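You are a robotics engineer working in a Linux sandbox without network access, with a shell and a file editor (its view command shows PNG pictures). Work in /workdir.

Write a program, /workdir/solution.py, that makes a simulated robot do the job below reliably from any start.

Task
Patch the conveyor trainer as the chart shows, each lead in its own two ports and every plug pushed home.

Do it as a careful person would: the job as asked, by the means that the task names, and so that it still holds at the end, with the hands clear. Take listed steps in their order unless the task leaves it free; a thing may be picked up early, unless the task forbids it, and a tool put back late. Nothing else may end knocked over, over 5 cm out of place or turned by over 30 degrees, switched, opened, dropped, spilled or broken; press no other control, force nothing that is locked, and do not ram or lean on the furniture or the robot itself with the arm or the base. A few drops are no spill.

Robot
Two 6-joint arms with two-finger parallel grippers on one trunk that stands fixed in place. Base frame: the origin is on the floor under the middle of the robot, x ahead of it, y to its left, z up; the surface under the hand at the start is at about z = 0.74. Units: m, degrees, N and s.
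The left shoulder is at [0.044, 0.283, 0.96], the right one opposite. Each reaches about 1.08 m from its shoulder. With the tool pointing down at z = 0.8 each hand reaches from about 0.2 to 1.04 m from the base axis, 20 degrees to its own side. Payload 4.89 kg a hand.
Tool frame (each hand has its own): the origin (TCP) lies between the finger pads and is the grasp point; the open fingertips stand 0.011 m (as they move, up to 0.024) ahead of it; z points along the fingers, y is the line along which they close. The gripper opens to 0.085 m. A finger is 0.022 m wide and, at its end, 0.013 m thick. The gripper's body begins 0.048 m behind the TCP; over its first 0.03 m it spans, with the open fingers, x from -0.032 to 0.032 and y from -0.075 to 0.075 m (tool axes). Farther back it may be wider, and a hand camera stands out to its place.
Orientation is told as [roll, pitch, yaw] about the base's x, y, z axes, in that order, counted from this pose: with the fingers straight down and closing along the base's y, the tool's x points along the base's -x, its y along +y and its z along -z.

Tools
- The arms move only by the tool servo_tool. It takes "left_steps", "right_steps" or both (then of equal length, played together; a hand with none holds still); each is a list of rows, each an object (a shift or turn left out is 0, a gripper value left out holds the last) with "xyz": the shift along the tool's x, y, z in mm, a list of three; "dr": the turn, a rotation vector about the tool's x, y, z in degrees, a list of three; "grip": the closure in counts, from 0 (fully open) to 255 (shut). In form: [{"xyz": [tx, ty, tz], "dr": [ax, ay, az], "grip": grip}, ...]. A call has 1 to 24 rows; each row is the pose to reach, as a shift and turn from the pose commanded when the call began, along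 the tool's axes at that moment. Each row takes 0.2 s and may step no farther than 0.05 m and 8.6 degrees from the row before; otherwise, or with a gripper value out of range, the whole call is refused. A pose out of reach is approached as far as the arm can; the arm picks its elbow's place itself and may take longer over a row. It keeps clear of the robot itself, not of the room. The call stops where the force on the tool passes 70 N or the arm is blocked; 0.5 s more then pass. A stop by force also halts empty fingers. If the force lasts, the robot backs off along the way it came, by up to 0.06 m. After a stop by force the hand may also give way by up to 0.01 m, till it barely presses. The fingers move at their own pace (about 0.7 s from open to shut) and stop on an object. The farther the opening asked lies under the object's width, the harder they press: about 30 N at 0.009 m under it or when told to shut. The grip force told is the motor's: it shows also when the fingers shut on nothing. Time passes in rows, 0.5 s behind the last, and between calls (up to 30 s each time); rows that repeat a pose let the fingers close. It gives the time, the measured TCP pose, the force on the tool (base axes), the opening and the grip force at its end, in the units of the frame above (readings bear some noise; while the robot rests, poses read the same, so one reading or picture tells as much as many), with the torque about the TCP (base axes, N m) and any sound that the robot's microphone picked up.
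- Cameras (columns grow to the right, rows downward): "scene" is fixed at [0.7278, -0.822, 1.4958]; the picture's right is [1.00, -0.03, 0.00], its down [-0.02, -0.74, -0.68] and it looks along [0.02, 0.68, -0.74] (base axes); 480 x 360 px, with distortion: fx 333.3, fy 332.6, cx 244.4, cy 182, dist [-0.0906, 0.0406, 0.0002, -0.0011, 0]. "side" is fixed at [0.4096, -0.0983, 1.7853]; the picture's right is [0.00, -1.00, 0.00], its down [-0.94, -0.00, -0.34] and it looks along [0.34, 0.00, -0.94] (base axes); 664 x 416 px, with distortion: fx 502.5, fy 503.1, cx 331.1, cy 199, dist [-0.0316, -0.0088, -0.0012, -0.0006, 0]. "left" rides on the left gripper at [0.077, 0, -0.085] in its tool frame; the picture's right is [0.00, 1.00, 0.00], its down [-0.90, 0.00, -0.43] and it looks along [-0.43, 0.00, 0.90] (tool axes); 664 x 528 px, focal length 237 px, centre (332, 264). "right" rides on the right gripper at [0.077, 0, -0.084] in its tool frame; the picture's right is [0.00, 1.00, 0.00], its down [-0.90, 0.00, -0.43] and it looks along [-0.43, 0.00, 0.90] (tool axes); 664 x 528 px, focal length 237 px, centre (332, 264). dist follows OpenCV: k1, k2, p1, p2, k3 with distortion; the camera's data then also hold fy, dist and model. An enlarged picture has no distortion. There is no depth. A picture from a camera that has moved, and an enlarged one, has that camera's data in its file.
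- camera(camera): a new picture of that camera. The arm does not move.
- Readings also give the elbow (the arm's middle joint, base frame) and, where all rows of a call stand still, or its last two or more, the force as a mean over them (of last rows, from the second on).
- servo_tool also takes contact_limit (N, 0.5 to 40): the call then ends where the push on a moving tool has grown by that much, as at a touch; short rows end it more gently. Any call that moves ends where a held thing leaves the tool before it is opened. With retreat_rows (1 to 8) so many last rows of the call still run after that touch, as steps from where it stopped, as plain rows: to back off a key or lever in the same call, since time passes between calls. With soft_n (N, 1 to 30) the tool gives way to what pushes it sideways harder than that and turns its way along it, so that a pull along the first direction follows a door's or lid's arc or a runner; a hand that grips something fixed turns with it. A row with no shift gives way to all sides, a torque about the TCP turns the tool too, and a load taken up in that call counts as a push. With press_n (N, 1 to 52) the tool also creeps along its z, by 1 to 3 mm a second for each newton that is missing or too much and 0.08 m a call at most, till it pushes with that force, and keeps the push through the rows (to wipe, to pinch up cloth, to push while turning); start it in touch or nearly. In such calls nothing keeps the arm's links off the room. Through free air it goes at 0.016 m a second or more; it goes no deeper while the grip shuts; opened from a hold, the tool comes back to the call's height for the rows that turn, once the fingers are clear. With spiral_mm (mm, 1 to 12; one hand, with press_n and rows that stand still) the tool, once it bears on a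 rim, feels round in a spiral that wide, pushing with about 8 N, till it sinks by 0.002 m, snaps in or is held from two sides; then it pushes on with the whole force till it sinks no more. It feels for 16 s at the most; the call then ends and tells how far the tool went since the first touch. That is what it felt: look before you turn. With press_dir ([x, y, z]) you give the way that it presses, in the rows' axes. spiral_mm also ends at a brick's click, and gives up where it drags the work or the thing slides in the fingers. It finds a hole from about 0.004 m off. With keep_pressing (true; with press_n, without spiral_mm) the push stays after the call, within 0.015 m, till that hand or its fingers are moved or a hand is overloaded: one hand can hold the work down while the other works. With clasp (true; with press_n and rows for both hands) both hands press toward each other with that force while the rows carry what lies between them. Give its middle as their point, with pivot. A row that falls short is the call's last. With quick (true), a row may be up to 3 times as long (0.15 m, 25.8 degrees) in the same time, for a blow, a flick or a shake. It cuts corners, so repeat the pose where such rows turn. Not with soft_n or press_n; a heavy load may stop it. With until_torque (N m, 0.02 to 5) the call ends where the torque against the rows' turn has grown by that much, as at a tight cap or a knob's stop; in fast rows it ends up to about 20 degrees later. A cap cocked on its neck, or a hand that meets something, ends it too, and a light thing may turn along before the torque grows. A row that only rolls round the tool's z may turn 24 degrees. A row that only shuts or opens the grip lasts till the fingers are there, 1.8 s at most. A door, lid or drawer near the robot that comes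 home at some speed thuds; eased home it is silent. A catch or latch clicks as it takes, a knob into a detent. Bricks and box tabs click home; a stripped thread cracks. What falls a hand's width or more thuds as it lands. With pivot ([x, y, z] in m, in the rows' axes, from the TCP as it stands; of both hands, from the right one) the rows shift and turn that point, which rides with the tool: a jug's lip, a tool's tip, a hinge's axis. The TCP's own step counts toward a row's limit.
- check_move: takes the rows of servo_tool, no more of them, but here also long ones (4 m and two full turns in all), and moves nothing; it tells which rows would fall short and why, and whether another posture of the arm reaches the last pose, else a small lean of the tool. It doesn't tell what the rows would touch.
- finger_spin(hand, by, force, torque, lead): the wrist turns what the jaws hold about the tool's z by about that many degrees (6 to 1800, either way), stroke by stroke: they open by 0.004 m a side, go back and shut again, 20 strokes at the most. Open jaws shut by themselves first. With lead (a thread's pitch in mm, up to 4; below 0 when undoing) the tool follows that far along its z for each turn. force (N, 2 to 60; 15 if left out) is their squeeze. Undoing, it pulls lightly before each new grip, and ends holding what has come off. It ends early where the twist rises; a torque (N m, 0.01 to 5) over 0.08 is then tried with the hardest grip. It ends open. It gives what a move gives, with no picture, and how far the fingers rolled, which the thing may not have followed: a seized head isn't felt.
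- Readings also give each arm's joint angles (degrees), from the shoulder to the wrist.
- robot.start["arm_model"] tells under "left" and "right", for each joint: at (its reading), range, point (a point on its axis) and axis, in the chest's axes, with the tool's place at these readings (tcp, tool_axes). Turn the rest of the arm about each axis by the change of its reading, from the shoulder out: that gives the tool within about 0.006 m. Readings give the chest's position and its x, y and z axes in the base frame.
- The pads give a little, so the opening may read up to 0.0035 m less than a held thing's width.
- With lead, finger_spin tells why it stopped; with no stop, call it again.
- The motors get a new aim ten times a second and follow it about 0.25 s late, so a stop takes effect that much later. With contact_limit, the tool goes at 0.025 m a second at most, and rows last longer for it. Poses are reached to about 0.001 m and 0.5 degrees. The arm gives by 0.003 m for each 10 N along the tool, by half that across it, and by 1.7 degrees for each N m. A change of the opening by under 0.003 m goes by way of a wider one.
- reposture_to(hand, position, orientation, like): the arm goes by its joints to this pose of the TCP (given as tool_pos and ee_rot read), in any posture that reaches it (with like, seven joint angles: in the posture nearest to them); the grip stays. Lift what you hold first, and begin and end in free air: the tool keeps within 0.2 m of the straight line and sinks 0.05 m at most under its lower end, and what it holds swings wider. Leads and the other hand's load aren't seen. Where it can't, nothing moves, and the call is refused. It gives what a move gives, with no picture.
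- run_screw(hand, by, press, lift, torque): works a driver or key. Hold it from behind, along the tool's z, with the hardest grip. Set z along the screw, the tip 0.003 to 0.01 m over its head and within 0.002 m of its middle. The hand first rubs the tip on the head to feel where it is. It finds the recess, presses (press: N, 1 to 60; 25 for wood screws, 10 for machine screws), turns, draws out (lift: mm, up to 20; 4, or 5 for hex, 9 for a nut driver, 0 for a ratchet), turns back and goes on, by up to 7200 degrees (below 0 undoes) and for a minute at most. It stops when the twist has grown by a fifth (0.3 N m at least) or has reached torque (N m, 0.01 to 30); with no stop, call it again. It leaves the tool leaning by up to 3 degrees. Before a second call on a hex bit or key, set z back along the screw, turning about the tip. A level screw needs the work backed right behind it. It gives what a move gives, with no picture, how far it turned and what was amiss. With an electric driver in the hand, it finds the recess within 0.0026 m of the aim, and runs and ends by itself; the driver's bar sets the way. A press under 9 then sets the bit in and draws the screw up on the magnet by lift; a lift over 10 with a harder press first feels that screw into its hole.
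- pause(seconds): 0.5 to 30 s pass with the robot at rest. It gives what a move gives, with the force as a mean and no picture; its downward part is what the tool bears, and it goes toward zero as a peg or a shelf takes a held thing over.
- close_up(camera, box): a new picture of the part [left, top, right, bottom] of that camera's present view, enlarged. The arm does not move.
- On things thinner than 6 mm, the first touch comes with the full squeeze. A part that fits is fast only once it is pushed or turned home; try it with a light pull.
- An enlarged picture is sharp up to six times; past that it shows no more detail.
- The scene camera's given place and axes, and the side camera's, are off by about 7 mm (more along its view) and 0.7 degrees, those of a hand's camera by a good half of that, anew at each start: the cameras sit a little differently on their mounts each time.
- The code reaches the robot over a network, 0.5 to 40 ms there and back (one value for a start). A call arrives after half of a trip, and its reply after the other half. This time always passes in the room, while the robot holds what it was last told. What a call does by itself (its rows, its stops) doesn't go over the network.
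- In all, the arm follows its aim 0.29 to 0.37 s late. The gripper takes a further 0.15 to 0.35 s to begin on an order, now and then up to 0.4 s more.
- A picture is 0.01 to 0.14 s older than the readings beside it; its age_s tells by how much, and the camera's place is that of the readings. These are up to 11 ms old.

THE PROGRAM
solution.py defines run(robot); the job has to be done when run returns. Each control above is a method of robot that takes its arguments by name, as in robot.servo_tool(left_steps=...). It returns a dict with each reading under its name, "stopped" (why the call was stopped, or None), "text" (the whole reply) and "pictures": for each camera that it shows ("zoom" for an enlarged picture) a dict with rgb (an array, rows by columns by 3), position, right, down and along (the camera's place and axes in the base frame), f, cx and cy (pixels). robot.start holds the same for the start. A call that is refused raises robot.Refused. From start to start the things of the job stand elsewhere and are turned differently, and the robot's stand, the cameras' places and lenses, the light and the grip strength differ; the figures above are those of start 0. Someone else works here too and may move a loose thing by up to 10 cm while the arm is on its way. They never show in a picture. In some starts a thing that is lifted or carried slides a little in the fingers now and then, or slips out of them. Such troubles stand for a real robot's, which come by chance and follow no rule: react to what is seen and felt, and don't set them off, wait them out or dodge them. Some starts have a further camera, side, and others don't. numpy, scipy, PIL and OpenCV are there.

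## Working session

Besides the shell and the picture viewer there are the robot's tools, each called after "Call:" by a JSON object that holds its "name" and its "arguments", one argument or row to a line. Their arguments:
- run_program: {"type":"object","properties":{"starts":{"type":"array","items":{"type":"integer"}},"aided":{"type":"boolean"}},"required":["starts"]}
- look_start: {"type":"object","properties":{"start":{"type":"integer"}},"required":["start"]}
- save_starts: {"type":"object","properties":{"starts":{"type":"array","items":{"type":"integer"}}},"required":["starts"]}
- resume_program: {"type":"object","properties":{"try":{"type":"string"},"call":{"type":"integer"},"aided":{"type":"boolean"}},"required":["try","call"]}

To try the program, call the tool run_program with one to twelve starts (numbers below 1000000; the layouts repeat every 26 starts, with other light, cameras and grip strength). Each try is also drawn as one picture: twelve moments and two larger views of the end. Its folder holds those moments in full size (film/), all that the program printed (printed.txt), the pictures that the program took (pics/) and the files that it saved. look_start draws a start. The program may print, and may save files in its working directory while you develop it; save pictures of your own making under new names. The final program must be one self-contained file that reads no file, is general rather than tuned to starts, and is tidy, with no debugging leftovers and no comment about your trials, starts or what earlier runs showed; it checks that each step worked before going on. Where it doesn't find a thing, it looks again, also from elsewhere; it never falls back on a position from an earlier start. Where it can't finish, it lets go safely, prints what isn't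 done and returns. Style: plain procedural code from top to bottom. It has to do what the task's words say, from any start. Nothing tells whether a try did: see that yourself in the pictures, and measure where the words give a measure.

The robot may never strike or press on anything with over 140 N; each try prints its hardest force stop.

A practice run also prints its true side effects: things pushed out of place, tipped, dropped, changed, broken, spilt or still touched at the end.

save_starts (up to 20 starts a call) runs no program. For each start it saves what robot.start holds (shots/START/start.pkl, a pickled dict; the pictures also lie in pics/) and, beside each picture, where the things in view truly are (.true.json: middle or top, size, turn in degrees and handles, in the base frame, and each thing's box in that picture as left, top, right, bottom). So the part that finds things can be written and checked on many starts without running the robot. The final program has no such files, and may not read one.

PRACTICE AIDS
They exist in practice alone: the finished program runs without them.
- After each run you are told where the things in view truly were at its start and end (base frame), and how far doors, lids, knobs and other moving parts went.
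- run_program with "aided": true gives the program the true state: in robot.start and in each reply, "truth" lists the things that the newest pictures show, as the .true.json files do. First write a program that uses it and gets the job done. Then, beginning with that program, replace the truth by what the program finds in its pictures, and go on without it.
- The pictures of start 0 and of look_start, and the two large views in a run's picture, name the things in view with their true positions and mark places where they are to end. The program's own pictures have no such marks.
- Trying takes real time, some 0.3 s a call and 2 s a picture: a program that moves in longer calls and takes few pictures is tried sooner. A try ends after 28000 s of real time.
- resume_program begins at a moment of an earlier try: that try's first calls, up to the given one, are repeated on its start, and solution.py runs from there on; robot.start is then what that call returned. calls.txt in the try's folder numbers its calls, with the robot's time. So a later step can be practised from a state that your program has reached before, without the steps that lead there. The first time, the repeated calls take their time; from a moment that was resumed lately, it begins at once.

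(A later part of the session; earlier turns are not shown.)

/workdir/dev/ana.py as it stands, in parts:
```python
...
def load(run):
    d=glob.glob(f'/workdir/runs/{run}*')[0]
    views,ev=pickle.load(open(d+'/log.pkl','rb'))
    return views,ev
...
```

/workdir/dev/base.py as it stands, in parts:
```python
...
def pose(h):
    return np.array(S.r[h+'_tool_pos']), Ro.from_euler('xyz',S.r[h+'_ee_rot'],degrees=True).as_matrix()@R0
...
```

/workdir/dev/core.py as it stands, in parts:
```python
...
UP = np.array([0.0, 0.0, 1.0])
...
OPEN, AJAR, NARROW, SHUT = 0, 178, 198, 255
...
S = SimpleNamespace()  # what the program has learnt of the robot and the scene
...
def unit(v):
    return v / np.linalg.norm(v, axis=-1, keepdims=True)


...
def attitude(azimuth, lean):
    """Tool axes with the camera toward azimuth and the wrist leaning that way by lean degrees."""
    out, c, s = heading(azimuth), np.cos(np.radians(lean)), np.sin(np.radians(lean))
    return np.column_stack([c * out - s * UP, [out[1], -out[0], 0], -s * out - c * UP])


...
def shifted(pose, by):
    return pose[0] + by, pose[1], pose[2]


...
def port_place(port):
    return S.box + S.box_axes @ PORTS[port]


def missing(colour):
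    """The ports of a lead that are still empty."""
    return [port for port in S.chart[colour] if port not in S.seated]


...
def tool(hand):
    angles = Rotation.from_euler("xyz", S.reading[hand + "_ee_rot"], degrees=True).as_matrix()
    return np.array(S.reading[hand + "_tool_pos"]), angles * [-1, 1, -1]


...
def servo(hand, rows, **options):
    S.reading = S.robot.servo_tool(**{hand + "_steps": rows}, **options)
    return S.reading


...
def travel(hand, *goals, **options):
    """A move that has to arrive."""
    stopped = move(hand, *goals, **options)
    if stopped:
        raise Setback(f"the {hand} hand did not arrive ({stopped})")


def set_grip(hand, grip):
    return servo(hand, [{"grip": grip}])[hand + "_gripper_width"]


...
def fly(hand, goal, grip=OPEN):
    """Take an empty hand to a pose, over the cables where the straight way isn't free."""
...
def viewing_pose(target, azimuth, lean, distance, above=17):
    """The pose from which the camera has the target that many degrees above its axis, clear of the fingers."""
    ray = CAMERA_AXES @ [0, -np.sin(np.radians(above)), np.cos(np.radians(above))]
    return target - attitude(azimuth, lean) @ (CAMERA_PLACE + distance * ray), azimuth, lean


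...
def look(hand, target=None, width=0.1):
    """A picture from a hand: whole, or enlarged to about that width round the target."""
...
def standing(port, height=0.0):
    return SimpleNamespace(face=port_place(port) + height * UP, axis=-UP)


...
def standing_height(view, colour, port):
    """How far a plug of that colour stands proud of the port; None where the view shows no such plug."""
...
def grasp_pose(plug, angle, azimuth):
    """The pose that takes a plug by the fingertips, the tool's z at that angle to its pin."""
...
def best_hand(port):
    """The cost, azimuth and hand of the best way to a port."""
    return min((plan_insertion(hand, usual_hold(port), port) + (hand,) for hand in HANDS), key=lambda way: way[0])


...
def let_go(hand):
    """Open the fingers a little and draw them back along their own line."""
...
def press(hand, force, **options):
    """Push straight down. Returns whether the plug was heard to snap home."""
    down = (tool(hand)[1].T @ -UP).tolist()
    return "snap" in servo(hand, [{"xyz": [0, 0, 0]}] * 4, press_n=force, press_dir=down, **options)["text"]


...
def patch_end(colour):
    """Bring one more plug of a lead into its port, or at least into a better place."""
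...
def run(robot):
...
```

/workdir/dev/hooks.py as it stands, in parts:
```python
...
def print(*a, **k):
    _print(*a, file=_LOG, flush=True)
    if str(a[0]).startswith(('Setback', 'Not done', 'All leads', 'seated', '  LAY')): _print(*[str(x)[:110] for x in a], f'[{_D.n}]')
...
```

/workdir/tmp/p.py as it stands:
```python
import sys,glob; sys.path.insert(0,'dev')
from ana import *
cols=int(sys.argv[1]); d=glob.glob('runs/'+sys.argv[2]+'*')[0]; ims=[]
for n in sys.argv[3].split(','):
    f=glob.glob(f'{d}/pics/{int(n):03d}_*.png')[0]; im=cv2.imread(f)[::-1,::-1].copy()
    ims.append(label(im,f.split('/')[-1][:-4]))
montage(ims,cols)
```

Call:
{"name": "run_program", "arguments": {
  "starts": [64,65,66,67,68,69,70,71,72,73,74,75]
}}

```text
start 64: the program ran to its end; ended at 675 s after 322 calls; force stops 0; side effects: none; picture: runs/028_start64/film.png
truly, at the start (base frame, m): yellow lead middle [0.61, 0.22, 0.743]; yellow plug middle [0.609, 0.368, 0.746], turned -179.0 degrees; yellow plug middle [0.611, 0.071, 0.746], turned -179.0 degrees; blue lead middle [0.644, -0.181, 0.743]; blue plug middle [0.657, -0.033, 0.746], turned 175.0 degrees; blue plug middle [0.63, -0.329, 0.746], turned 175.0 degrees; green lead middle [0.632, 0.145, 0.743]; green plug middle [0.652, 0.292, 0.746], turned 173.0 degrees; green plug middle [0.612, -0.002, 0.746], turned 173.0 degrees; red lead middle [0.779, -0.255, 0.743]; red plug middle [0.73, -0.114, 0.746], turned -160.0 degrees; red plug middle [0.828, -0.395, 0.746], turned -160.0 degrees; white lead middle [0.757, 0.233, 0.743]; white plug middle [0.77, 0.381, 0.746], turned 175.0 degrees; white plug middle [0.744, 0.085, 0.746], turned 175.0 degrees
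truly, at the end (base frame, m): yellow lead middle [0.838, 0.059, 0.827]; yellow plug middle [0.871, 0.064, 0.788], turned -56.0 degrees; yellow plug middle [0.809, 0.128, 0.788], turned -140.0 degrees; blue lead middle [0.849, 0.072, 0.86]; blue plug middle [0.809, 0.064, 0.788], turned 40.0 degrees; blue plug middle [0.871, 0.128, 0.788], turned 115.0 degrees; green lead middle [0.857, -0.052, 0.86]; green plug middle [0.809, -0.064, 0.788], turned 30.0 degrees; green plug middle [0.871, 0.0, 0.788], turned 127.0 degrees; red lead middle [0.843, -0.067, 0.84]; red plug middle [0.809, 0.0, 0.788], turned -61.0 degrees; red plug middle [0.871, -0.129, 0.788], turned -114.0 degrees; white lead middle [0.878, -0.111, 0.83]; white plug middle [0.871, -0.064, 0.788], turned -55.0 degrees; white plug middle [0.809, -0.128, 0.788], turned -134.0 degrees
All leads are patched as the chart shows.

start 65: the program ran to its end; ended at 686 s after 323 calls; force stops 0; side effects: none; picture: runs/028_start65/film.png
truly, at the start (base frame, m): yellow lead middle [0.618, 0.261, 0.743]; yellow plug middle [0.618, 0.41, 0.746], turned -179.0 degrees; yellow plug middle [0.619, 0.113, 0.746], turned -179.0 degrees; blue lead middle [0.634, -0.102, 0.743]; blue plug middle [0.636, 0.046, 0.746], turned 180.0 degrees; blue plug middle [0.633, -0.251, 0.746], turned 180.0 degrees; green lead middle [0.651, 0.33, 0.743]; green plug middle [0.654, 0.478, 0.746], turned 180.0 degrees; green plug middle [0.649, 0.181, 0.746], turned 180.0 degrees; red lead middle [0.736, -0.155, 0.743]; red plug middle [0.706, -0.01, 0.746], turned -168.0 degrees; red plug middle [0.766, -0.301, 0.746], turned -168.0 degrees; white lead middle [0.72, 0.217, 0.743]; white plug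 middle [0.751, 0.363, 0.746], turned 169.0 degrees; white plug middle [0.689, 0.072, 0.746], turned 169.0 degrees
truly, at the end (base frame, m): yellow lead middle [0.84, 0.159, 0.832]; yellow plug middle [0.809, 0.228, 0.788], turned 34.0 degrees; yellow plug middle [0.871, 0.164, 0.788], turned 125.0 degrees; blue lead middle [0.852, 0.173, 0.86]; blue plug middle [0.871, 0.228, 0.788], turned -66.0 degrees; blue plug middle [0.809, 0.164, 0.788], turned -140.0 degrees; green lead middle [0.856, 0.049, 0.862]; green plug middle [0.871, 0.1, 0.788], turned -56.0 degrees; green plug middle [0.809, 0.036, 0.788], turned -141.0 degrees; red lead middle [0.843, 0.034, 0.842]; red plug middle [0.808, 0.1, 0.788], turned -64.0 degrees; red plug middle [0.871, -0.029, 0.788], turned -114.0 degrees; white lead middle [0.878, -0.01, 0.827]; white plug middle [0.871, 0.036, 0.788], turned -55.0 degrees; white plug middle [0.809, -0.028, 0.788], turned -141.0 degrees
All leads are patched as the chart shows.

start 66: the program ran to its end; ended at 792 s after 371 calls; force stops 0; side effects: none; picture: runs/028_start66/film.png
truly, at the start (base frame, m): yellow lead middle [0.623, 0.113, 0.743]; yellow plug middle [0.626, 0.262, 0.746], turned 179.0 degrees; yellow plug middle [0.62, -0.035, 0.746], turned 179.0 degrees; blue lead middle [0.65, -0.312, 0.743]; blue plug middle [0.664, -0.165, 0.746], turned 175.0 degrees; blue plug middle [0.635, -0.46, 0.746], turned 175.0 degrees; green lead middle [0.678, 0.122, 0.743]; green plug middle [0.68, 0.27, 0.746], turned 180.0 degrees; green plug middle [0.676, -0.026, 0.746], turned 180.0 degrees; red lead middle [0.772, -0.24, 0.743]; red plug middle [0.724, -0.099, 0.746], turned -161.0 degrees; red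 plug middle [0.819, -0.38, 0.746], turned -161.0 degrees; white lead middle [0.761, 0.128, 0.743]; white plug middle [0.784, 0.275, 0.746], turned 172.0 degrees; white plug middle [0.738, -0.018, 0.746], turned 172.0 degrees
truly, at the end (base frame, m): yellow lead middle [0.842, 0.009, 0.831]; yellow plug middle [0.809, 0.078, 0.788], turned 45.0 degrees; yellow plug middle [0.871, 0.014, 0.788], turned 124.0 degrees; blue lead middle [0.849, 0.023, 0.861]; blue plug middle [0.809, 0.014, 0.788], turned 40.0 degrees; blue plug middle [0.871, 0.078, 0.788], turned 106.0 degrees; green lead middle [0.857, -0.103, 0.86]; green plug middle [0.809, -0.114, 0.788], turned 45.0 degrees; green plug middle [0.871, -0.05, 0.788], turned 125.0 degrees; red lead middle [0.838, -0.116, 0.837]; red plug middle [0.809, -0.05, 0.788], turned -81.0 degrees; red plug middle [0.871, -0.179, 0.788], turned -114.0 degrees; white lead middle [0.877, -0.161, 0.828]; white plug middle [0.871, -0.114, 0.788], turned -57.0 degrees; white plug middle [0.809, -0.178, 0.788], turned -131.0 degrees
Setback: the red plug has slipped out of the fingers.
All leads are patched as the chart shows.

start 67: the program ran to its end; ended at 678 s after 321 calls; force stops 0; side effects: none; picture: runs/028_start67/film.png
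truly, at the start (base frame, m): yellow lead middle [0.623, 0.234, 0.743]; yellow plug middle [0.617, 0.382, 0.746], turned -178.0 degrees; yellow plug middle [0.628, 0.085, 0.746], turned -178.0 degrees; blue lead middle [0.628, -0.155, 0.743]; blue plug middle [0.628, -0.006, 0.746], turned -180.0 degrees; blue plug middle [0.628, -0.303, 0.746], turned -179.0 degrees; green lead middle [0.735, 0.272, 0.743]; green plug middle [0.73, 0.421, 0.746], turned -178.0 degrees; green plug middle [0.74, 0.124, 0.746], turned -178.0 degrees; red lead middle [0.747, -0.167, 0.743]; red plug middle [0.721, -0.021, 0.746], turned -169.0 degrees; red plug middle [0.774, -0.313, 0.746], turned -169.0 degrees; white lead middle [0.678, 0.207, 0.743]; white plug middle [0.651, 0.353, 0.746], turned -169.0 degrees; white plug middle [0.706, 0.061, 0.746], turned -169.0 degrees
truly, at the end (base frame, m): yellow lead middle [0.84, 0.059, 0.833]; yellow plug middle [0.809, 0.128, 0.788], turned 31.0 degrees; yellow plug middle [0.871, 0.064, 0.788], turned 124.0 degrees; blue lead middle [0.853, 0.074, 0.861]; blue plug middle [0.871, 0.128, 0.788], turned -66.0 degrees; blue plug middle [0.809, 0.064, 0.788], turned -141.0 degrees; green lead middle [0.855, -0.051, 0.862]; green plug middle [0.871, 0.0, 0.788], turned -55.0 degrees; green plug middle [0.809, -0.064, 0.788], turned -131.0 degrees; red lead middle [0.827, -0.066, 0.844]; red plug middle [0.808, 0.0, 0.788], turned -61.0 degrees; red plug middle [0.871, -0.129, 0.788], turned -115.0 degrees; white lead middle [0.878, -0.111, 0.829]; white plug middle [0.871, -0.064, 0.788], turned -56.0 degrees; white plug middle [0.809, -0.128, 0.788], turned -132.0 degrees
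All leads are patched as the chart shows.

start 68: the program ran to its end; ended at 726 s after 347 calls; force stops 0; side effects: none; picture: runs/028_start68/film.png
truly, at the start (base frame, m): yellow lead middle [0.619, 0.125, 0.743]; yellow plug middle [0.618, 0.273, 0.746], turned -179.0 degrees; yellow plug middle [0.62, -0.024, 0.746], turned -179.0 degrees; blue lead middle [0.643, -0.243, 0.743]; blue plug middle [0.639, -0.095, 0.746], turned -178.0 degrees; blue plug middle [0.647, -0.392, 0.746], turned -178.0 degrees; green lead middle [0.679, 0.124, 0.743]; green plug middle [0.683, 0.273, 0.746], turned 179.0 degrees; green plug middle [0.676, -0.024, 0.746], turned 179.0 degrees; red lead middle [0.723, -0.329, 0.743]; red plug middle [0.734, -0.181, 0.746], turned 176.0 degrees; red plug middle [0.712, -0.478, 0.746], turned 176.0 degrees; white lead middle [0.745, 0.161, 0.743]; white plug middle [0.771, 0.307, 0.746], turned 171.0 degrees; white plug middle [0.719, 0.015, 0.746], turned 171.0 degrees
truly, at the end (base frame, m): yellow lead middle [0.84, -0.04, 0.828]; yellow plug middle [0.871, -0.036, 0.788], turned -56.0 degrees; yellow plug middle [0.809, 0.028, 0.788], turned -131.0 degrees; blue lead middle [0.846, -0.027, 0.861]; blue plug middle [0.809, -0.036, 0.788], turned 40.0 degrees; blue plug middle [0.871, 0.029, 0.788], turned 105.0 degrees; green lead middle [0.858, -0.144, 0.864]; green plug middle [0.871, -0.099, 0.788], turned -55.0 degrees; green plug middle [0.809, -0.164, 0.788], turned -131.0 degrees; red lead middle [0.848, -0.167, 0.86]; red plug middle [0.808, -0.1, 0.788], turned -19.0 degrees; red plug middle [0.871, -0.228, 0.788], turned -114.0 degrees; white lead middle [0.879, -0.21, 0.83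]; white plug middle [0.871, -0.163, 0.788], turned -55.0 degrees; white plug middle [0.809, -0.228, 0.788], turned -134.0 degrees
Setback: the red plug has slipped out of the fingers.
All leads are patched as the chart shows.

start 69: the program ran to its end; ended at 740 s after 347 calls; force stops 0; side effects: none; picture: runs/028_start69/film.png
truly, at the start (base frame, m): yellow lead middle [0.684, 0.278, 0.743]; yellow plug middle [0.718, 0.423, 0.746], turned 165.0 degrees; yellow plug middle [0.664, 0.131, 0.746], turned 175.0 degrees; blue lead middle [0.72, -0.282, 0.743]; blue plug middle [0.737, -0.134, 0.746], turned 173.0 degrees; blue plug middle [0.702, -0.429, 0.746], turned 173.0 degrees; green lead middle [0.633, 0.142, 0.743]; green plug middle [0.641, 0.29, 0.746], turned 177.0 degrees; green plug middle [0.627, -0.007, 0.746], turned 178.0 degrees; red lead middle [0.683, -0.213, 0.743]; red plug middle [0.672, -0.065, 0.746], turned -172.0 degrees; red plug middle [0.674, -0.36, 0.746], turned 172.0 degrees; white lead middle [0.762, 0.209, 0.743]; white plug middle [0.798, 0.353, 0.746], turned 167.0 degrees; white plug middle [0.726, 0.065, 0.746], turned 167.0 degrees
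truly, at the end (base frame, m): yellow lead middle [0.839, 0.058, 0.834]; yellow plug middle [0.809, 0.128, 0.788], turned 22.0 degrees; yellow plug middle [0.871, 0.064, 0.788], turned 125.0 degrees; blue lead middle [0.842, 0.075, 0.863]; blue plug middle [0.809, 0.064, 0.788], turned 37.0 degrees; blue plug middle [0.871, 0.128, 0.788], turned 85.0 degrees; green lead middle [0.855, -0.044, 0.864]; green plug middle [0.809, -0.064, 0.788], turned 47.0 degrees; green plug middle [0.871, 0.0, 0.788], turned 125.0 degrees; red lead middle [0.843, -0.066, 0.855]; red plug middle [0.871, -0.128, 0.788], turned 64.0 degrees; red plug middle [0.809, 0.0, 0.788], turned 113.0 degrees; white lead middle [0.876, -0.11, 0.83]; white plug middle [0.871, -0.064, 0.788], turned -57.0 degrees; white plug middle [0.809, -0.128, 0.788], turned -91.0 degrees
All leads are patched as the chart shows.

start 70: the program ran to its end; ended at 747 s after 355 calls; force stops 0; side effects: none; picture: runs/028_start70/film.png
truly, at the start (base frame, m): yellow lead middle [0.634, 0.175, 0.743]; yellow plug middle [0.642, 0.323, 0.746], turned 177.0 degrees; yellow plug middle [0.626, 0.026, 0.746], turned 177.0 degrees; blue lead middle [0.657, -0.176, 0.743]; blue plug middle [0.662, -0.027, 0.746], turned 179.0 degrees; blue plug middle [0.653, -0.324, 0.746], turned 179.0 degrees; green lead middle [0.731, 0.277, 0.744]; green plug middle [0.769, 0.42, 0.746], turned 164.0 degrees; green plug middle [0.694, 0.133, 0.746], turned 176.0 degrees; red lead middle [0.722, -0.163, 0.743]; red plug middle [0.714, -0.015, 0.746], turned -176.0 degrees; red plug middle [0.731, -0.312, 0.746], turned -176.0 degrees; white lead middle [0.733, 0.15, 0.743]; white plug middle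 [0.72, 0.298, 0.746], turned 177.0 degrees; white plug middle [0.745, 0.002, 0.746], turned -175.0 degrees
truly, at the end (base frame, m): yellow lead middle [0.839, 0.059, 0.83]; yellow plug middle [0.809, 0.128, 0.788], turned 39.0 degrees; yellow plug middle [0.871, 0.064, 0.788], turned 125.0 degrees; blue lead middle [0.849, 0.072, 0.86]; blue plug middle [0.809, 0.064, 0.788], turned 37.0 degrees; blue plug middle [0.871, 0.128, 0.788], turned 115.0 degrees; green lead middle [0.862, -0.05, 0.855]; green plug middle [0.871, 0.0, 0.788], turned -146.0 degrees; green plug middle [0.809, -0.064, 0.788], turned -37.0 degrees; red lead middle [0.857, -0.06, 0.858]; red plug middle [0.809, 0.0, 0.788], turned 4.0 degrees; red plug middle [0.871, -0.128, 0.788], turned -115.0 degrees; white lead middle [0.833, -0.102, 0.863]; white plug middle [0.809, -0.128, 0.788], turned -175.0 degrees; white plug middle [0.871, -0.064, 0.788], turned 33.0 degrees
All leads are patched as the chart shows.

start 71: the program ran to its end; ended at 796 s after 384 calls; force stops 0; side effects: none; picture: runs/028_start71/film.png
truly, at the start (base frame, m): yellow lead middle [0.611, 0.32, 0.743]; yellow plug middle [0.616, 0.468, 0.746], turned 178.0 degrees; yellow plug middle [0.604, 0.172, 0.746], turned 178.0 degrees; blue lead middle [0.643, -0.099, 0.743]; blue plug middle [0.646, 0.049, 0.746], turned 179.0 degrees; blue plug middle [0.641, -0.248, 0.746], turned 180.0 degrees; green lead middle [0.676, 0.272, 0.743]; green plug middle [0.684, 0.42, 0.746], turned 177.0 degrees; green plug middle [0.667, 0.124, 0.746], turned 177.0 degrees; red lead middle [0.717, -0.167, 0.743]; red plug middle [0.688, -0.021, 0.746], turned -168.0 degrees; red plug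 middle [0.746, -0.313, 0.746], turned -168.0 degrees; white lead middle [0.743, 0.266, 0.743]; white plug middle [0.781, 0.409, 0.746], turned 166.0 degrees; white plug middle [0.706, 0.122, 0.746], turned 166.0 degrees
truly, at the end (base frame, m): yellow lead middle [0.839, 0.159, 0.828]; yellow plug middle [0.871, 0.164, 0.788], turned -56.0 degrees; yellow plug middle [0.809, 0.228, 0.788], turned -142.0 degrees; blue lead middle [0.851, 0.173, 0.861]; blue plug middle [0.871, 0.228, 0.788], turned -67.0 degrees; blue plug middle [0.809, 0.164, 0.788], turned -141.0 degrees; green lead middle [0.856, 0.048, 0.861]; green plug middle [0.809, 0.036, 0.788], turned 35.0 degrees; green plug middle [0.871, 0.1, 0.788], turned 125.0 degrees; red lead middle [0.842, 0.034, 0.84]; red plug middle [0.809, 0.1, 0.788], turned -53.0 degrees; red plug middle [0.871, -0.029, 0.788], turned -114.0 degrees; white lead middle [0.88, -0.007, 0.828]; white plug middle [0.809, -0.028, 0.788], turned 39.0 degrees; white plug middle [0.871, 0.036, 0.788], turned 125.0 degrees
Setback: the white plug has slipped out of the fingers.
Setback: the fingers met something 8 mm short of the white plug.
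Setback: the white plug has slipped out of the fingers.
All leads are patched as the chart shows.

start 72: the program ran to its end; ended at 727 s after 345 calls; force stops 0; side effects: none; picture: runs/028_start72/film.png
truly, at the start (base frame, m): yellow lead middle [0.678, 0.104, 0.743]; yellow plug middle [0.683, 0.252, 0.746], turned 178.0 degrees; yellow plug middle [0.671, -0.045, 0.746], turned 178.0 degrees; blue lead middle [0.781, -0.386, 0.743]; blue plug middle [0.806, -0.24, 0.746], turned 172.0 degrees; blue plug middle [0.75, -0.532, 0.746], turned 168.0 degrees; green lead middle [0.811, 0.176, 0.743]; green plug middle [0.817, 0.324, 0.746], turned 175.0 degrees; green plug middle [0.813, 0.028, 0.746], turned -178.0 degrees; red lead middle [0.723, -0.327, 0.743]; red plug middle [0.718, -0.179, 0.746], turned -178.0 degrees; red plug middle [0.724, -0.475, 0.746], turned 179.0 degrees; white lead middle [0.771, 0.093, 0.743]; white plug middle [0.759, 0.242, 0.746], turned -175.0 degrees; white plug middle [0.789, -0.054, 0.746], turned -171.0 degrees
truly, at the end (base frame, m): yellow lead middle [0.892, -0.041, 0.831]; yellow plug middle [0.859, 0.028, 0.788], turned 49.0 degrees; yellow plug middle [0.921, -0.036, 0.788], turned 125.0 degrees; blue lead middle [0.918, -0.023, 0.846]; blue plug middle [0.921, 0.028, 0.788], turned -76.0 degrees; blue plug middle [0.859, -0.036, 0.788], turned -86.0 degrees; green lead middle [0.907, -0.148, 0.863]; green plug middle [0.921, -0.1, 0.788], turned -55.0 degrees; green plug middle [0.859, -0.164, 0.788], turned -131.0 degrees; red lead middle [0.896, -0.167, 0.861]; red plug middle [0.921, -0.228, 0.788], turned 65.0 degrees; red plug middle [0.859, -0.1, 0.788], turned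 146.0 degrees; white lead middle [0.897, -0.164, 0.837]; white plug middle [0.921, -0.164, 0.788], turned 55.0 degrees; white plug middle [0.859, -0.228, 0.788], turned 138.0 degrees
All leads are patched as the chart shows.

start 73: the program ran to its end; ended at 714 s after 328 calls; force stops 0; side effects: none; picture: runs/028_start73/film.png
truly, at the start (base frame, m): yellow lead middle [0.639, 0.1, 0.743]; yellow plug middle [0.639, 0.249, 0.746], turned -180.0 degrees; yellow plug middle [0.639, -0.048, 0.746], turned -180.0 degrees; blue lead middle [0.738, -0.285, 0.744]; blue plug middle [0.738, -0.137, 0.746], turned -175.0 degrees; blue plug middle [0.708, -0.429, 0.746], turned -111.0 degrees; green lead middle [0.681, 0.095, 0.743]; green plug middle [0.69, 0.243, 0.746], turned 177.0 degrees; green plug middle [0.672, -0.053, 0.746], turned 177.0 degrees; red lead middle [0.714, -0.329, 0.743]; red plug middle [0.675, -0.189, 0.746], turned -170.0 degrees; red plug middle [0.771, -0.466, 0.746], turned -156.0 degrees; white lead middle [0.762, 0.141, 0.743]; white plug middle [0.797, 0.285, 0.746], turned 167.0 degrees; white plug middle [0.727, -0.004, 0.746], turned 167.0 degrees
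truly, at the end (base frame, m): yellow lead middle [0.842, -0.041, 0.83]; yellow plug middle [0.809, 0.028, 0.788], turned 46.0 degrees; yellow plug middle [0.871, -0.036, 0.788], turned 126.0 degrees; blue lead middle [0.849, -0.027, 0.859]; blue plug middle [0.809, -0.036, 0.788], turned -49.0 degrees; blue plug middle [0.871, 0.028, 0.788], turned -167.0 degrees; green lead middle [0.857, -0.155, 0.858]; green plug middle [0.809, -0.164, 0.788], turned 46.0 degrees; green plug middle [0.871, -0.1, 0.788], turned 125.0 degrees; red lead middle [0.836, -0.165, 0.834]; red plug middle [0.808, -0.1, 0.788], turned -88.0 degrees; red plug middle [0.871, -0.228, 0.788], turned -115.0 degrees; white lead middle [0.878, -0.21, 0.827]; white plug middle [0.871, -0.164, 0.788], turned -55.0 degrees; white plug middle [0.809, -0.228, 0.788], turned -133.0 degrees
All leads are patched as the chart shows.

start 74: the program ran to its end; ended at 748 s after 347 calls; force stops 0; side effects: none; picture: runs/028_start74/film.png
truly, at the start (base frame, m): yellow lead middle [0.689, 0.297, 0.743]; yellow plug middle [0.726, 0.441, 0.746], turned 165.0 degrees; yellow plug middle [0.649, 0.155, 0.746], turned -108.0 degrees; blue lead middle [0.762, -0.324, 0.743]; blue plug middle [0.723, -0.181, 0.746], turned -165.0 degrees; blue plug middle [0.801, -0.467, 0.746], turned -165.0 degrees; green lead middle [0.673, 0.168, 0.743]; green plug middle [0.659, 0.315, 0.746], turned -174.0 degrees; green plug middle [0.687, 0.02, 0.746], turned -174.0 degrees; red lead middle [0.77, -0.194, 0.743]; red plug middle [0.733, -0.052, 0.746], turned -172.0 degrees; red plug middle [0.836, -0.327, 0.746], turned -146.0 degrees; white lead middle [0.758, 0.259, 0.743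]; white plug middle [0.776, 0.407, 0.746], turned 174.0 degrees; white plug middle [0.74, 0.112, 0.746], turned 174.0 degrees
truly, at the end (base frame, m): yellow lead middle [0.84, 0.059, 0.831]; yellow plug middle [0.809, 0.128, 0.788], turned 40.0 degrees; yellow plug middle [0.871, 0.064, 0.788], turned 125.0 degrees; blue lead middle [0.848, 0.073, 0.862]; blue plug middle [0.871, 0.128, 0.788], turned -79.0 degrees; blue plug middle [0.809, 0.064, 0.788], turned -140.0 degrees; green lead middle [0.855, -0.051, 0.862]; green plug middle [0.871, 0.0, 0.788], turned -56.0 degrees; green plug middle [0.809, -0.064, 0.788], turned -133.0 degrees; red lead middle [0.841, -0.066, 0.839]; red plug middle [0.809, 0.0, 0.788], turned -64.0 degrees; red plug middle [0.871, -0.129, 0.788], turned -116.0 degrees; white lead middle [0.878, -0.11, 0.829]; white plug middle [0.871, -0.064, 0.788], turned -56.0 degrees; white plug middle [0.809, -0.128, 0.788], turned -131.0 degrees
All leads are patched as the chart shows.

start 75: the program ran to its end; ended at 697 s after 325 calls; force stops 0; side effects: none; picture: runs/028_start75/film.png
truly, at the start (base frame, m): yellow lead middle [0.625, 0.171, 0.743]; yellow plug middle [0.634, 0.319, 0.746], turned 177.0 degrees; yellow plug middle [0.615, 0.022, 0.746], turned 177.0 degrees; blue lead middle [0.666, -0.281, 0.743]; blue plug middle [0.623, -0.139, 0.746], turned -163.0 degrees; blue plug middle [0.709, -0.423, 0.746], turned -163.0 degrees; green lead middle [0.666, 0.241, 0.743]; green plug middle [0.648, 0.388, 0.746], turned -172.0 degrees; green plug middle [0.685, 0.094, 0.746], turned -172.0 degrees; red lead middle [0.718, -0.244, 0.743]; red plug middle [0.668, -0.104, 0.746],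 turned -160.0 degrees; red plug middle [0.767, -0.384, 0.746], turned -160.0 degrees; white lead middle [0.737, 0.168, 0.743]; white plug middle [0.751, 0.316, 0.746], turned 175.0 degrees; white plug middle [0.723, 0.02, 0.746], turned 175.0 degrees
truly, at the end (base frame, m): yellow lead middle [0.839, 0.058, 0.834]; yellow plug middle [0.809, 0.128, 0.788], turned 30.0 degrees; yellow plug middle [0.871, 0.064, 0.788], turned 126.0 degrees; blue lead middle [0.847, 0.073, 0.861]; blue plug middle [0.809, 0.064, 0.788], turned 37.0 degrees; blue plug middle [0.871, 0.128, 0.788], turned 115.0 degrees; green lead middle [0.856, -0.051, 0.861]; green plug middle [0.809, -0.064, 0.788], turned 48.0 degrees; green plug middle [0.871, 0.0, 0.788], turned 125.0 degrees; red lead middle [0.843, -0.067, 0.845]; red plug middle [0.871, -0.129, 0.789], turned 69.0 degrees; red plug middle [0.809, 0.0, 0.788], turned 131.0 degrees; white lead middle [0.878, -0.111, 0.829]; white plug middle [0.871, -0.064, 0.788], turned -55.0 degrees; white plug middle [0.809, -0.128, 0.788], turned -130.0 degrees
All leads are patched as the chart shows.
```

```bash
cd /workdir && ls runs/028_start75/pics | grep png | tail -30 | tr '\n' ' '; ls runs/028_start75 runs/028_start75/film; python3 - <<'E'
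import glob,subprocess
fs=sorted(glob.glob('/workdir/runs/028_start75/pics/*.png'))[-10:]
n=','.join(f.split('/')[-1][:3] for f in fs)
subprocess.run(['python3','tmp/p.py','5','028_start75',n])
E
```

```text
271_zoom.png 273_zoom.png 277_zoom.png 287_zoom.png 288_zoom.png 296_left.png 298_right.png 301_zoom.png 303_zoom.png 307_zoom.png 322_zoom.png 323_zoom.png 330_left.png 332_right.png 336_zoom.png 338_zoom.png 341_zoom.png 350_zoom.png 351_zoom.png 359_zoom.png 360_zoom.png 361_zoom.png 362_zoom.png 363_zoom.png 364_zoom.png 365_zoom.png 366_zoom.png 367_zoom.png 368_zoom.png 371_zoom.png runs/028_start75:
calls.txt
film
film.png
pics
printed.txt
solution.py

runs/028_start75/film:
00_0s.png
01_25s.png
02_52s.png
03_97s.png
04_124s.png
05_158s.png
06_210s.png
07_263s.png
08_336s.png
09_471s.png
10_581s.png
11_697s.png
```

View /workdir/tmp/m.png

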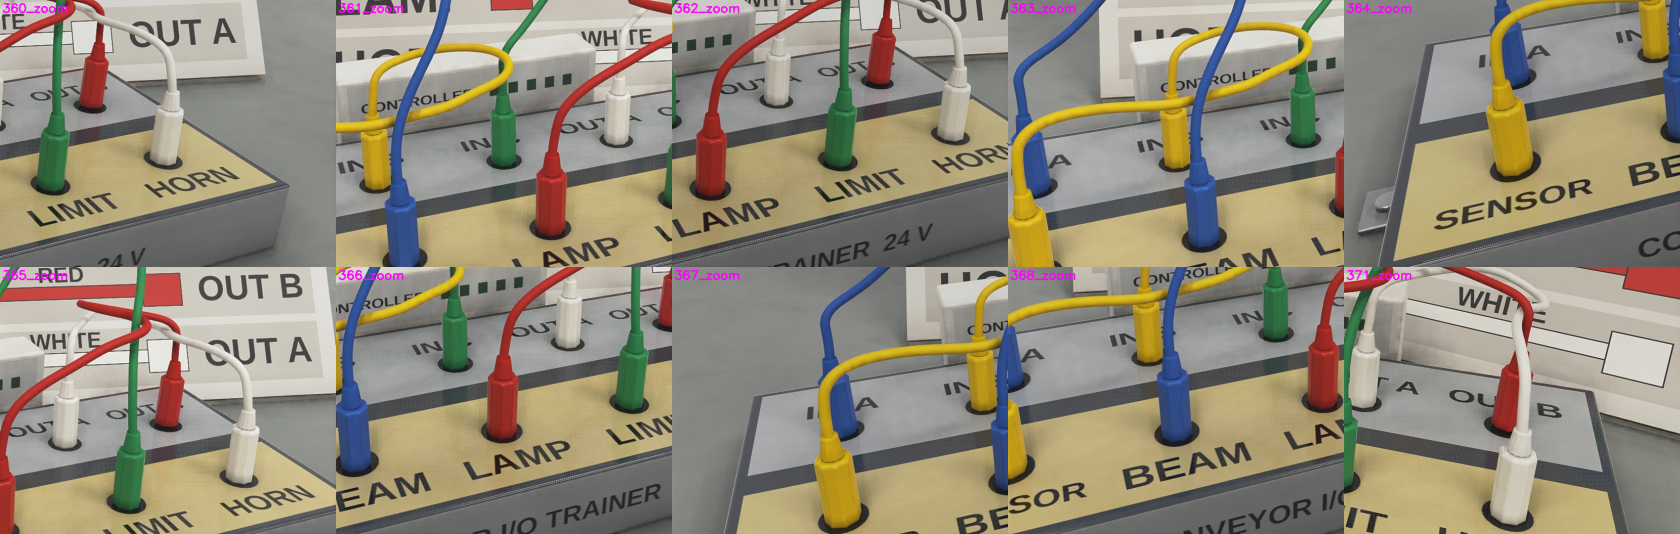

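```bash
cd /workdir && python3 - <<'E'
import cv2,numpy as np
d='runs/028_start75/pics/'
a=cv2.imread(d+'365_zoom.png')[::-1,::-1]; b=cv2.imread(d+'371_zoom.png')[::-1,::-1]; c=cv2.imread(d+'366_zoom.png')[::-1,::-1]
print(a.shape)
def cr(im): 
    h,w=im.shape[:2]; return cv2.resize(np.ascontiguousarray(im[h//2-110:h//2+110,w//2-90:w//2+90]),None,fx=3,fy=3,interpolation=cv2.INTER_CUBIC)
cv2.imwrite('tmp/m.png',np.hstack([cr(a),cr(b),cr(c)]))
E
sed -n 225,250p runs/028_start75/calls.txt | tr '\n' ';'
```

```text
(528, 664, 3)
225 496.4 s camera;226 499.7 s servo_tool;227 499.8 s camera;228 502.6 s servo_tool;229 505.6 s servo_tool;230 505.6 s close_up;231 511.0 s servo_tool;232 511.0 s close_up;233 515.0 s servo_tool;234 519.2 s servo_tool;235 521.5 s servo_tool;236 521.5 s close_up;237 522.7 s servo_tool;238 524.1 s servo_tool;239 525.3 s servo_tool;240 526.7 s servo_tool;241 533.3 s servo_tool;242 534.9 s servo_tool;243 536.1 s servo_tool;244 539.3 s servo_tool;245 539.4 s close_up;246 539.4 s close_up;247 542.6 s servo_tool;248 544.5 s servo_tool;249 548.2 s servo_tool;250 549.2 s servo_tool;
```

View /workdir/tmp/m.png

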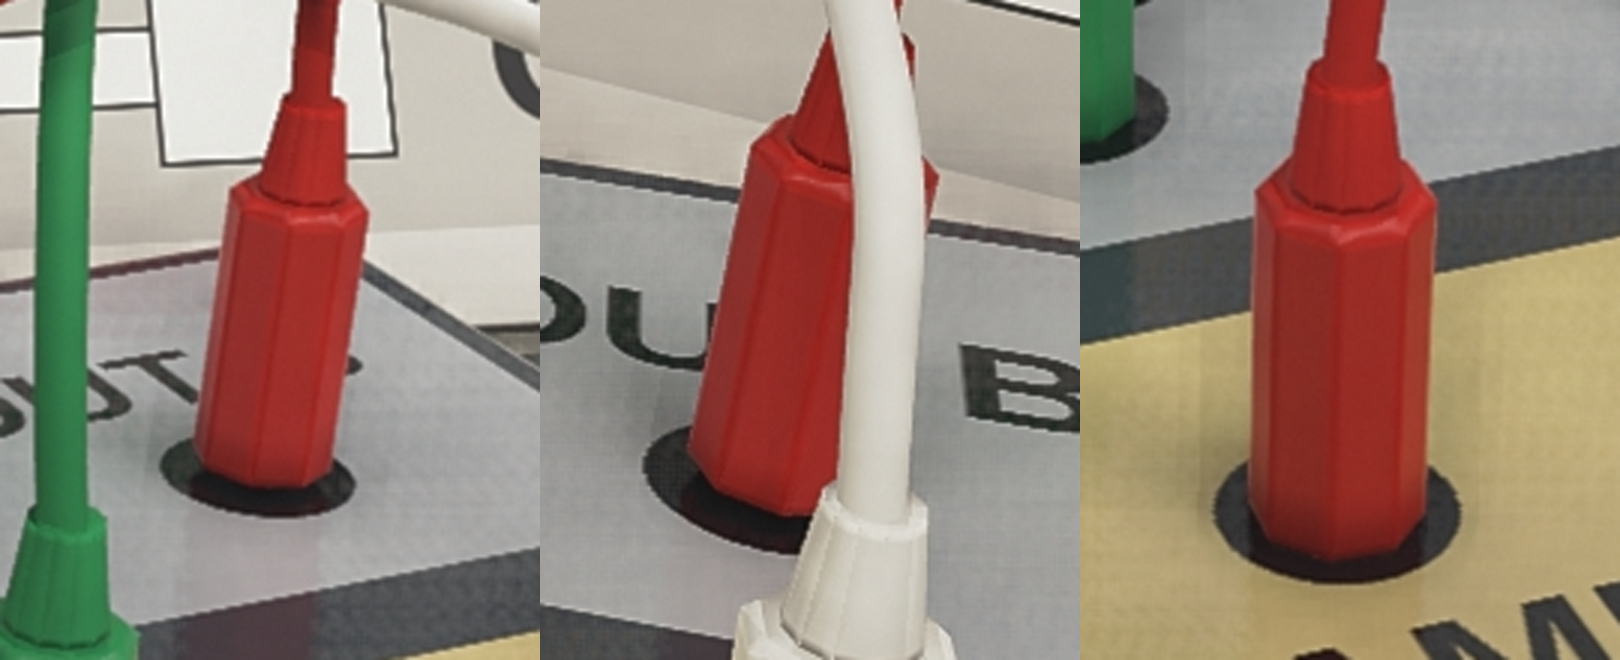

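```bash
cd /workdir && cat dev/core.py > solution.py && cat >> solution.py <<'E'

def run(robot):
    S.robot, S.reading = robot, robot.start
    S.held = None; S.azimuth = {"left": 180.0, "right": 245.0}
    print(robot.start["text"][-400:])
    def tz(tag):
        r = robot.camera(camera="right")
        print(tag, [(t["centre"], t.get("tilt")) for t in r["truth"] if t["name"] == "red plug"], S.reading["right_tool_pos"], S.reading["right_wrist_force"])
    tz("after press")
    print(press(hand="right", force=12)); tz("12 N")
    print(press(hand="right", force=18)); tz("18 N")
    set_grip("right", AJAR); tz("open")
    let_go("right"); tz("gone")
E
```

```text
(no output)
```

Call:
{"name": "resume_program", "arguments": {
  "try": "runs/028_start75",
  "call": 249,
  "aided": true
}}

```text
start 75: the program ran to its end; ended at 640 s after 11 calls; force stops 0; side effects: none; picture: runs/029_start75/film.png
truly, at the start (base frame, m): yellow lead middle [0.625, 0.171, 0.743]; yellow plug middle [0.634, 0.319, 0.746], turned 177.0 degrees; yellow plug middle [0.615, 0.022, 0.746], turned 177.0 degrees; blue lead middle [0.666, -0.281, 0.743]; blue plug middle [0.623, -0.139, 0.746], turned -163.0 degrees; blue plug middle [0.709, -0.423, 0.746], turned -163.0 degrees; green lead middle [0.666, 0.241, 0.743]; green plug middle [0.648, 0.388, 0.746], turned -172.0 degrees; green plug middle [0.685, 0.094, 0.746], turned -172.0 degrees; red lead middle [0.718, -0.244, 0.743]; red plug middle [0.668, -0.104, 0.746], turned -160.0 degrees; red plug middle [0.767, -0.384, 0.746], turned -160.0 degrees; white lead middle [0.737, 0.168, 0.743]; white plug middle [0.751, 0.316, 0.746], turned 175.0 degrees; white plug middle [0.723, 0.02, 0.746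], turned 175.0 degrees
truly, at the end (base frame, m): yellow lead middle [0.625, 0.171, 0.743]; yellow plug middle [0.634, 0.319, 0.746], turned 176.0 degrees; yellow plug middle [0.62, 0.022, 0.746], turned 179.0 degrees; blue lead middle [0.666, -0.281, 0.743]; blue plug middle [0.623, -0.139, 0.746], turned -163.0 degrees; blue plug middle [0.709, -0.423, 0.746], turned -163.0 degrees; green lead middle [0.814, -0.07, 0.803]; green plug middle [0.693, -0.084, 0.75], turned 39.0 degrees; green plug middle [0.871, 0.0, 0.793], turned 118.0 degrees; red lead middle [0.807, -0.14, 0.779]; red plug middle [0.937, -0.124, 0.759], turned 163.0 degrees; red plug middle [0.663, -0.135, 0.748], turned -103.0 degrees; white lead middle [0.825, -0.127, 0.794]; white plug middle [0.871, -0.064, 0.788], turned -56.0 degrees; white plug middle [0.712, -0.121, 0.751], turned -127.0 degrees; patch chart middle [1.064, -0.135, 0.873], turned -103.0 degrees
, 0.0]
right_gripper_width: 0.0851
right_finger_force: 0.1
right_joint angles: [-21.5, 7.4, 0.0, 91.6, 96.2, 94.5, -17.7]
right_elbow: [0.1137, -0.434, 1.3771]
left joints allow a turn about the tool's z of: [180.0, -160.0]
the left tool went since the first touch: [0.0032, 0.0015, 0.0]
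chest position: [-0.0006, 0.0003, 0.9596]
chest axes: [[1.0, 0.0, 0.0003], [0.0, 1.0, 0.0], [-0.0003, 0.0, 1.0]]
after press [([0.937, -0.124, 0.759], 45), ([0.663, -0.135, 0.748], 79)] [0.5946, -0.5088, 1.0745] [0.8, -0.2, 0.3]
False
12 N [([0.937, -0.124, 0.759], 45), ([0.663, -0.135, 0.748], 79)] [0.5955, -0.5086, 1.0581] [0.5, -0.5, 0.7]
False
18 N [([0.937, -0.124, 0.759], 45), ([0.663, -0.135, 0.748], 79)] [0.5954, -0.5083, 1.0319] [-0.4, -0.9, -0.2]
open [([0.937, -0.124, 0.759], 45), ([0.663, -0.135, 0.748], 79)] [0.5949, -0.5067, 1.0325] [0.2, -0.3, 1.1]
gone [([0.937, -0.124, 0.759], 45), ([0.663, -0.135, 0.748], 79)] [0.5937, -0.5072, 1.1716] [-0.2, -0.2, -0.3]
```

View /workdir/runs/029_start75/film.png

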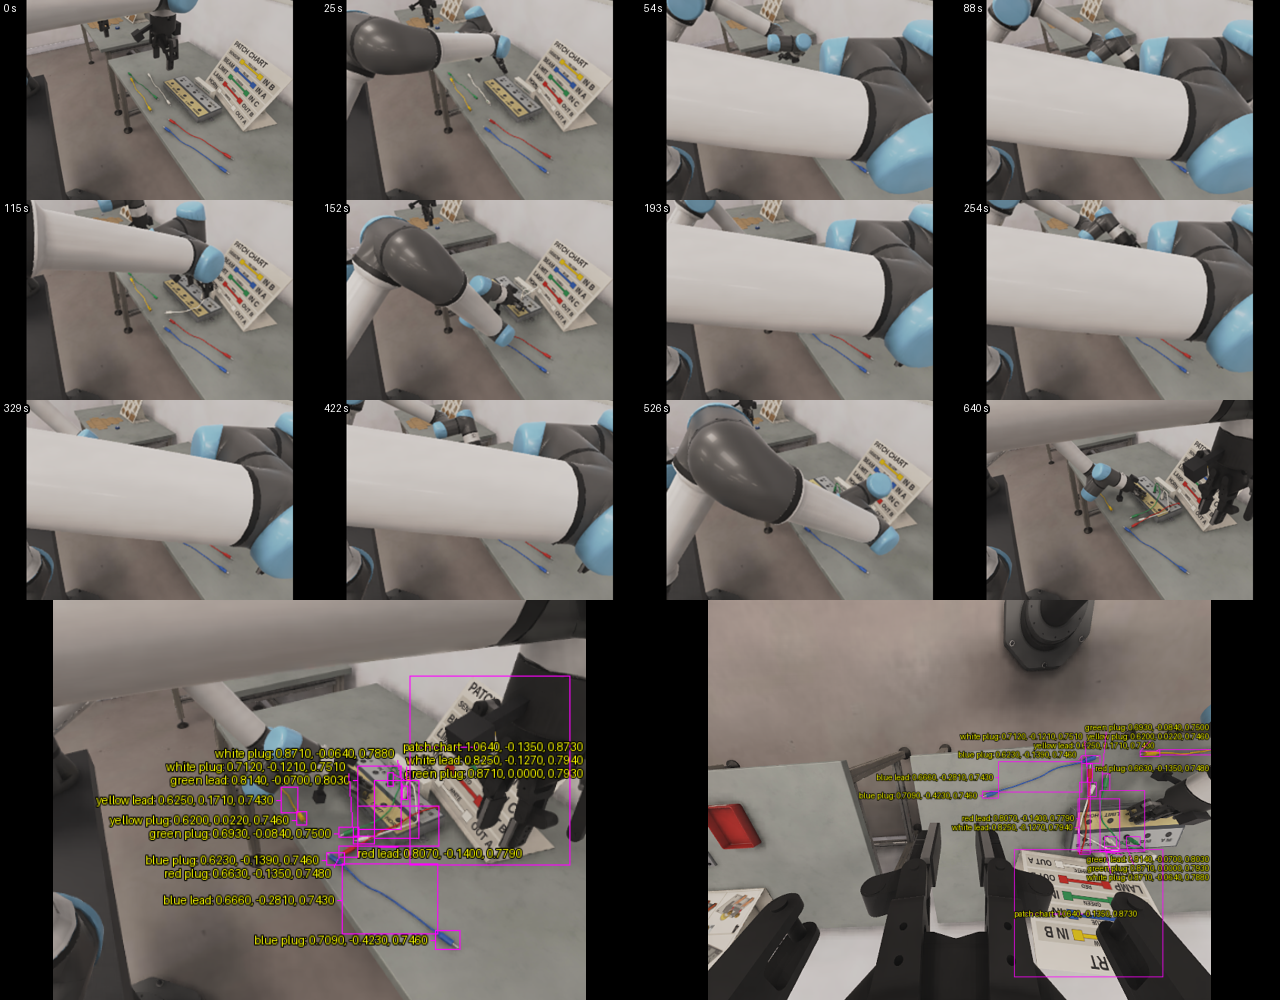

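```bash
cd /workdir && cp dev/final_v2.py solution.py; python3 - <<'E'
import json,glob
for s in (23,):
    for f in glob.glob(f'shots/{s}/pics/000_scene.true.json'):
        t=json.load(open(f))
        for x in (t if isinstance(t,list) else t.get('things',t)):
            print(x if 'plug' not in x['name'] and 'lead' not in x['name'] else x['name'])
E
```

```text
yellow lead
yellow plug
yellow plug
blue lead
blue plug
blue plug
green lead
green plug
green plug
red lead
red plug
red plug
white lead
white plug
white plug
```

```bash
cd /workdir && ls runs/028_start75/pics | grep png | tr '\n' ' ' | cut -c700-1300; python3 tmp/p.py 3 028_start75 271,273,277,287,288,296
```

```text
4_zoom.png 223_zoom.png 224_zoom.png 232_left.png 234_right.png 237_zoom.png 240_zoom.png 243_zoom.png 256_zoom.png 257_zoom.png 266_right.png 268_left.png 271_zoom.png 273_zoom.png 277_zoom.png 287_zoom.png 288_zoom.png 296_left.png 298_right.png 301_zoom.png 303_zoom.png 307_zoom.png 322_zoom.png 323_zoom.png 330_left.png 332_right.png 336_zoom.png 338_zoom.png 341_zoom.png 350_zoom.png 351_zoom.png 359_zoom.png 360_zoom.png 361_zoom.png 362_zoom.png 363_zoom.png 364_zoom.png 365_zoom.png 366_zoom.png 367_zoom.png 368_zoom.png 371_zoom.png 
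```

View /workdir/tmp/m.png

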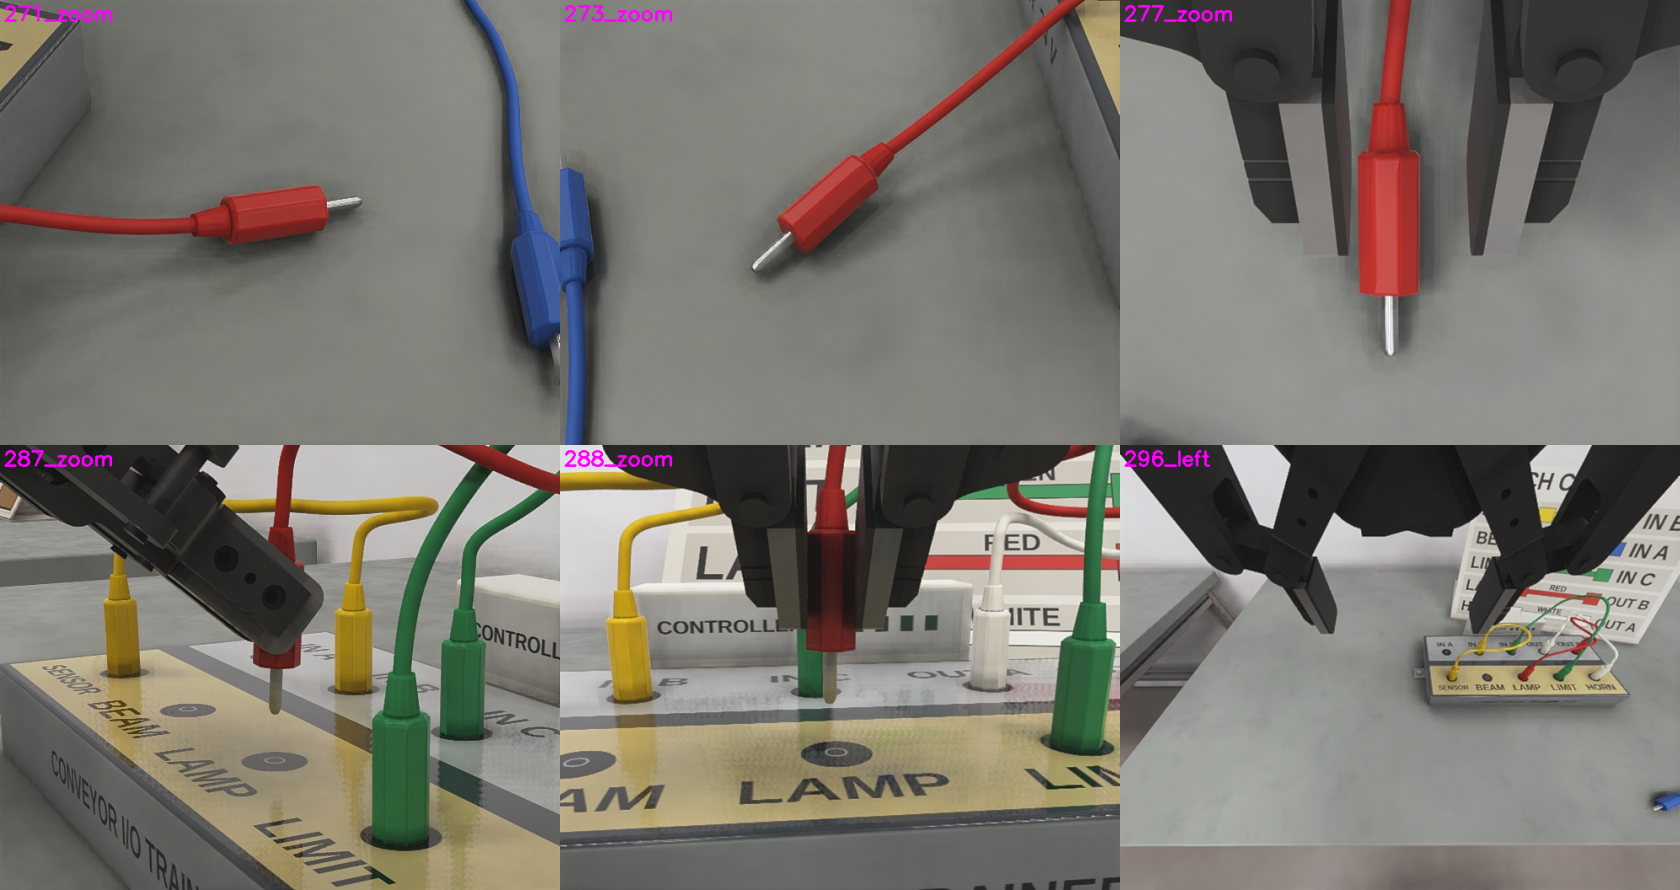

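```bash
cd /workdir && cat dev/core.py > solution.py && cat >> solution.py <<'E'

_run = run
def patch_all():
    colour = "red"; port = max(missing(colour))
    def tz(tag, hand):
        r = S.robot.pause(seconds=0.5)
        heard = [l for l in r["text"].split("\n") if "heard" in l]
        r2 = S.robot.camera(camera=hand)
        print(tag, [(t["centre"][2], t.get("tilt")) for t in r2["truth"] if t["name"] == "red plug" and t["centre"][2] > 0.78], "z", r[hand + "_tool_pos"][2], "F", r[hand + "_wrist_force"], heard)
    patch_end(colour)
    _, azimuth, hand = best_hand(port)
    def height(tag):
        out = []
        for az in (200, 235):
            fly(hand, viewing_pose(S.box, az, 40, 0.34, 10))
            h = standing_height(look(hand, port_place(port) + 0.015 * UP, 0.1), colour, port)
            out.append(h and round(1000 * h, 1))
        print("HEIGHT", tag, out); tz(tag, hand)
    def grab():
        plug = standing(port); pose = grasp_pose(plug, 40, azimuth)
        away = unit(UP + unit(np.cross(attitude(*pose[1:])[:, 1], plug.axis)))
        fly(hand, shifted(pose, 0.11 * away), NARROW)
        travel(hand, shifted(pose, 0.035 * away), step=0.02); travel(hand, pose, step=0.008)
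        set_grip(hand, SHUT); tz("grabbed", hand)
    def up(mm):
        r = servo(hand, [{"xyz": (tool(hand)[1].T @ UP * mm).tolist()}])
        tz(f"up {mm} {[l for l in r['text'].split(chr(10)) if 'heard' in l]}", hand)
    height("fresh")
    for n in (2, 3, 4):
        grab()
        for i in range(n): up(0.8)
        let_go(hand); height(f"after {n}")
    grab(); print("snap", press(hand, 16)); tz("pressed", hand); let_go(hand); height("pushed")
    grab()
    for i in range(9): up(0.8)
    for i in range(12): up(-0.8)
    let_go(hand); height("end")
E
```

```text
(no output)
```

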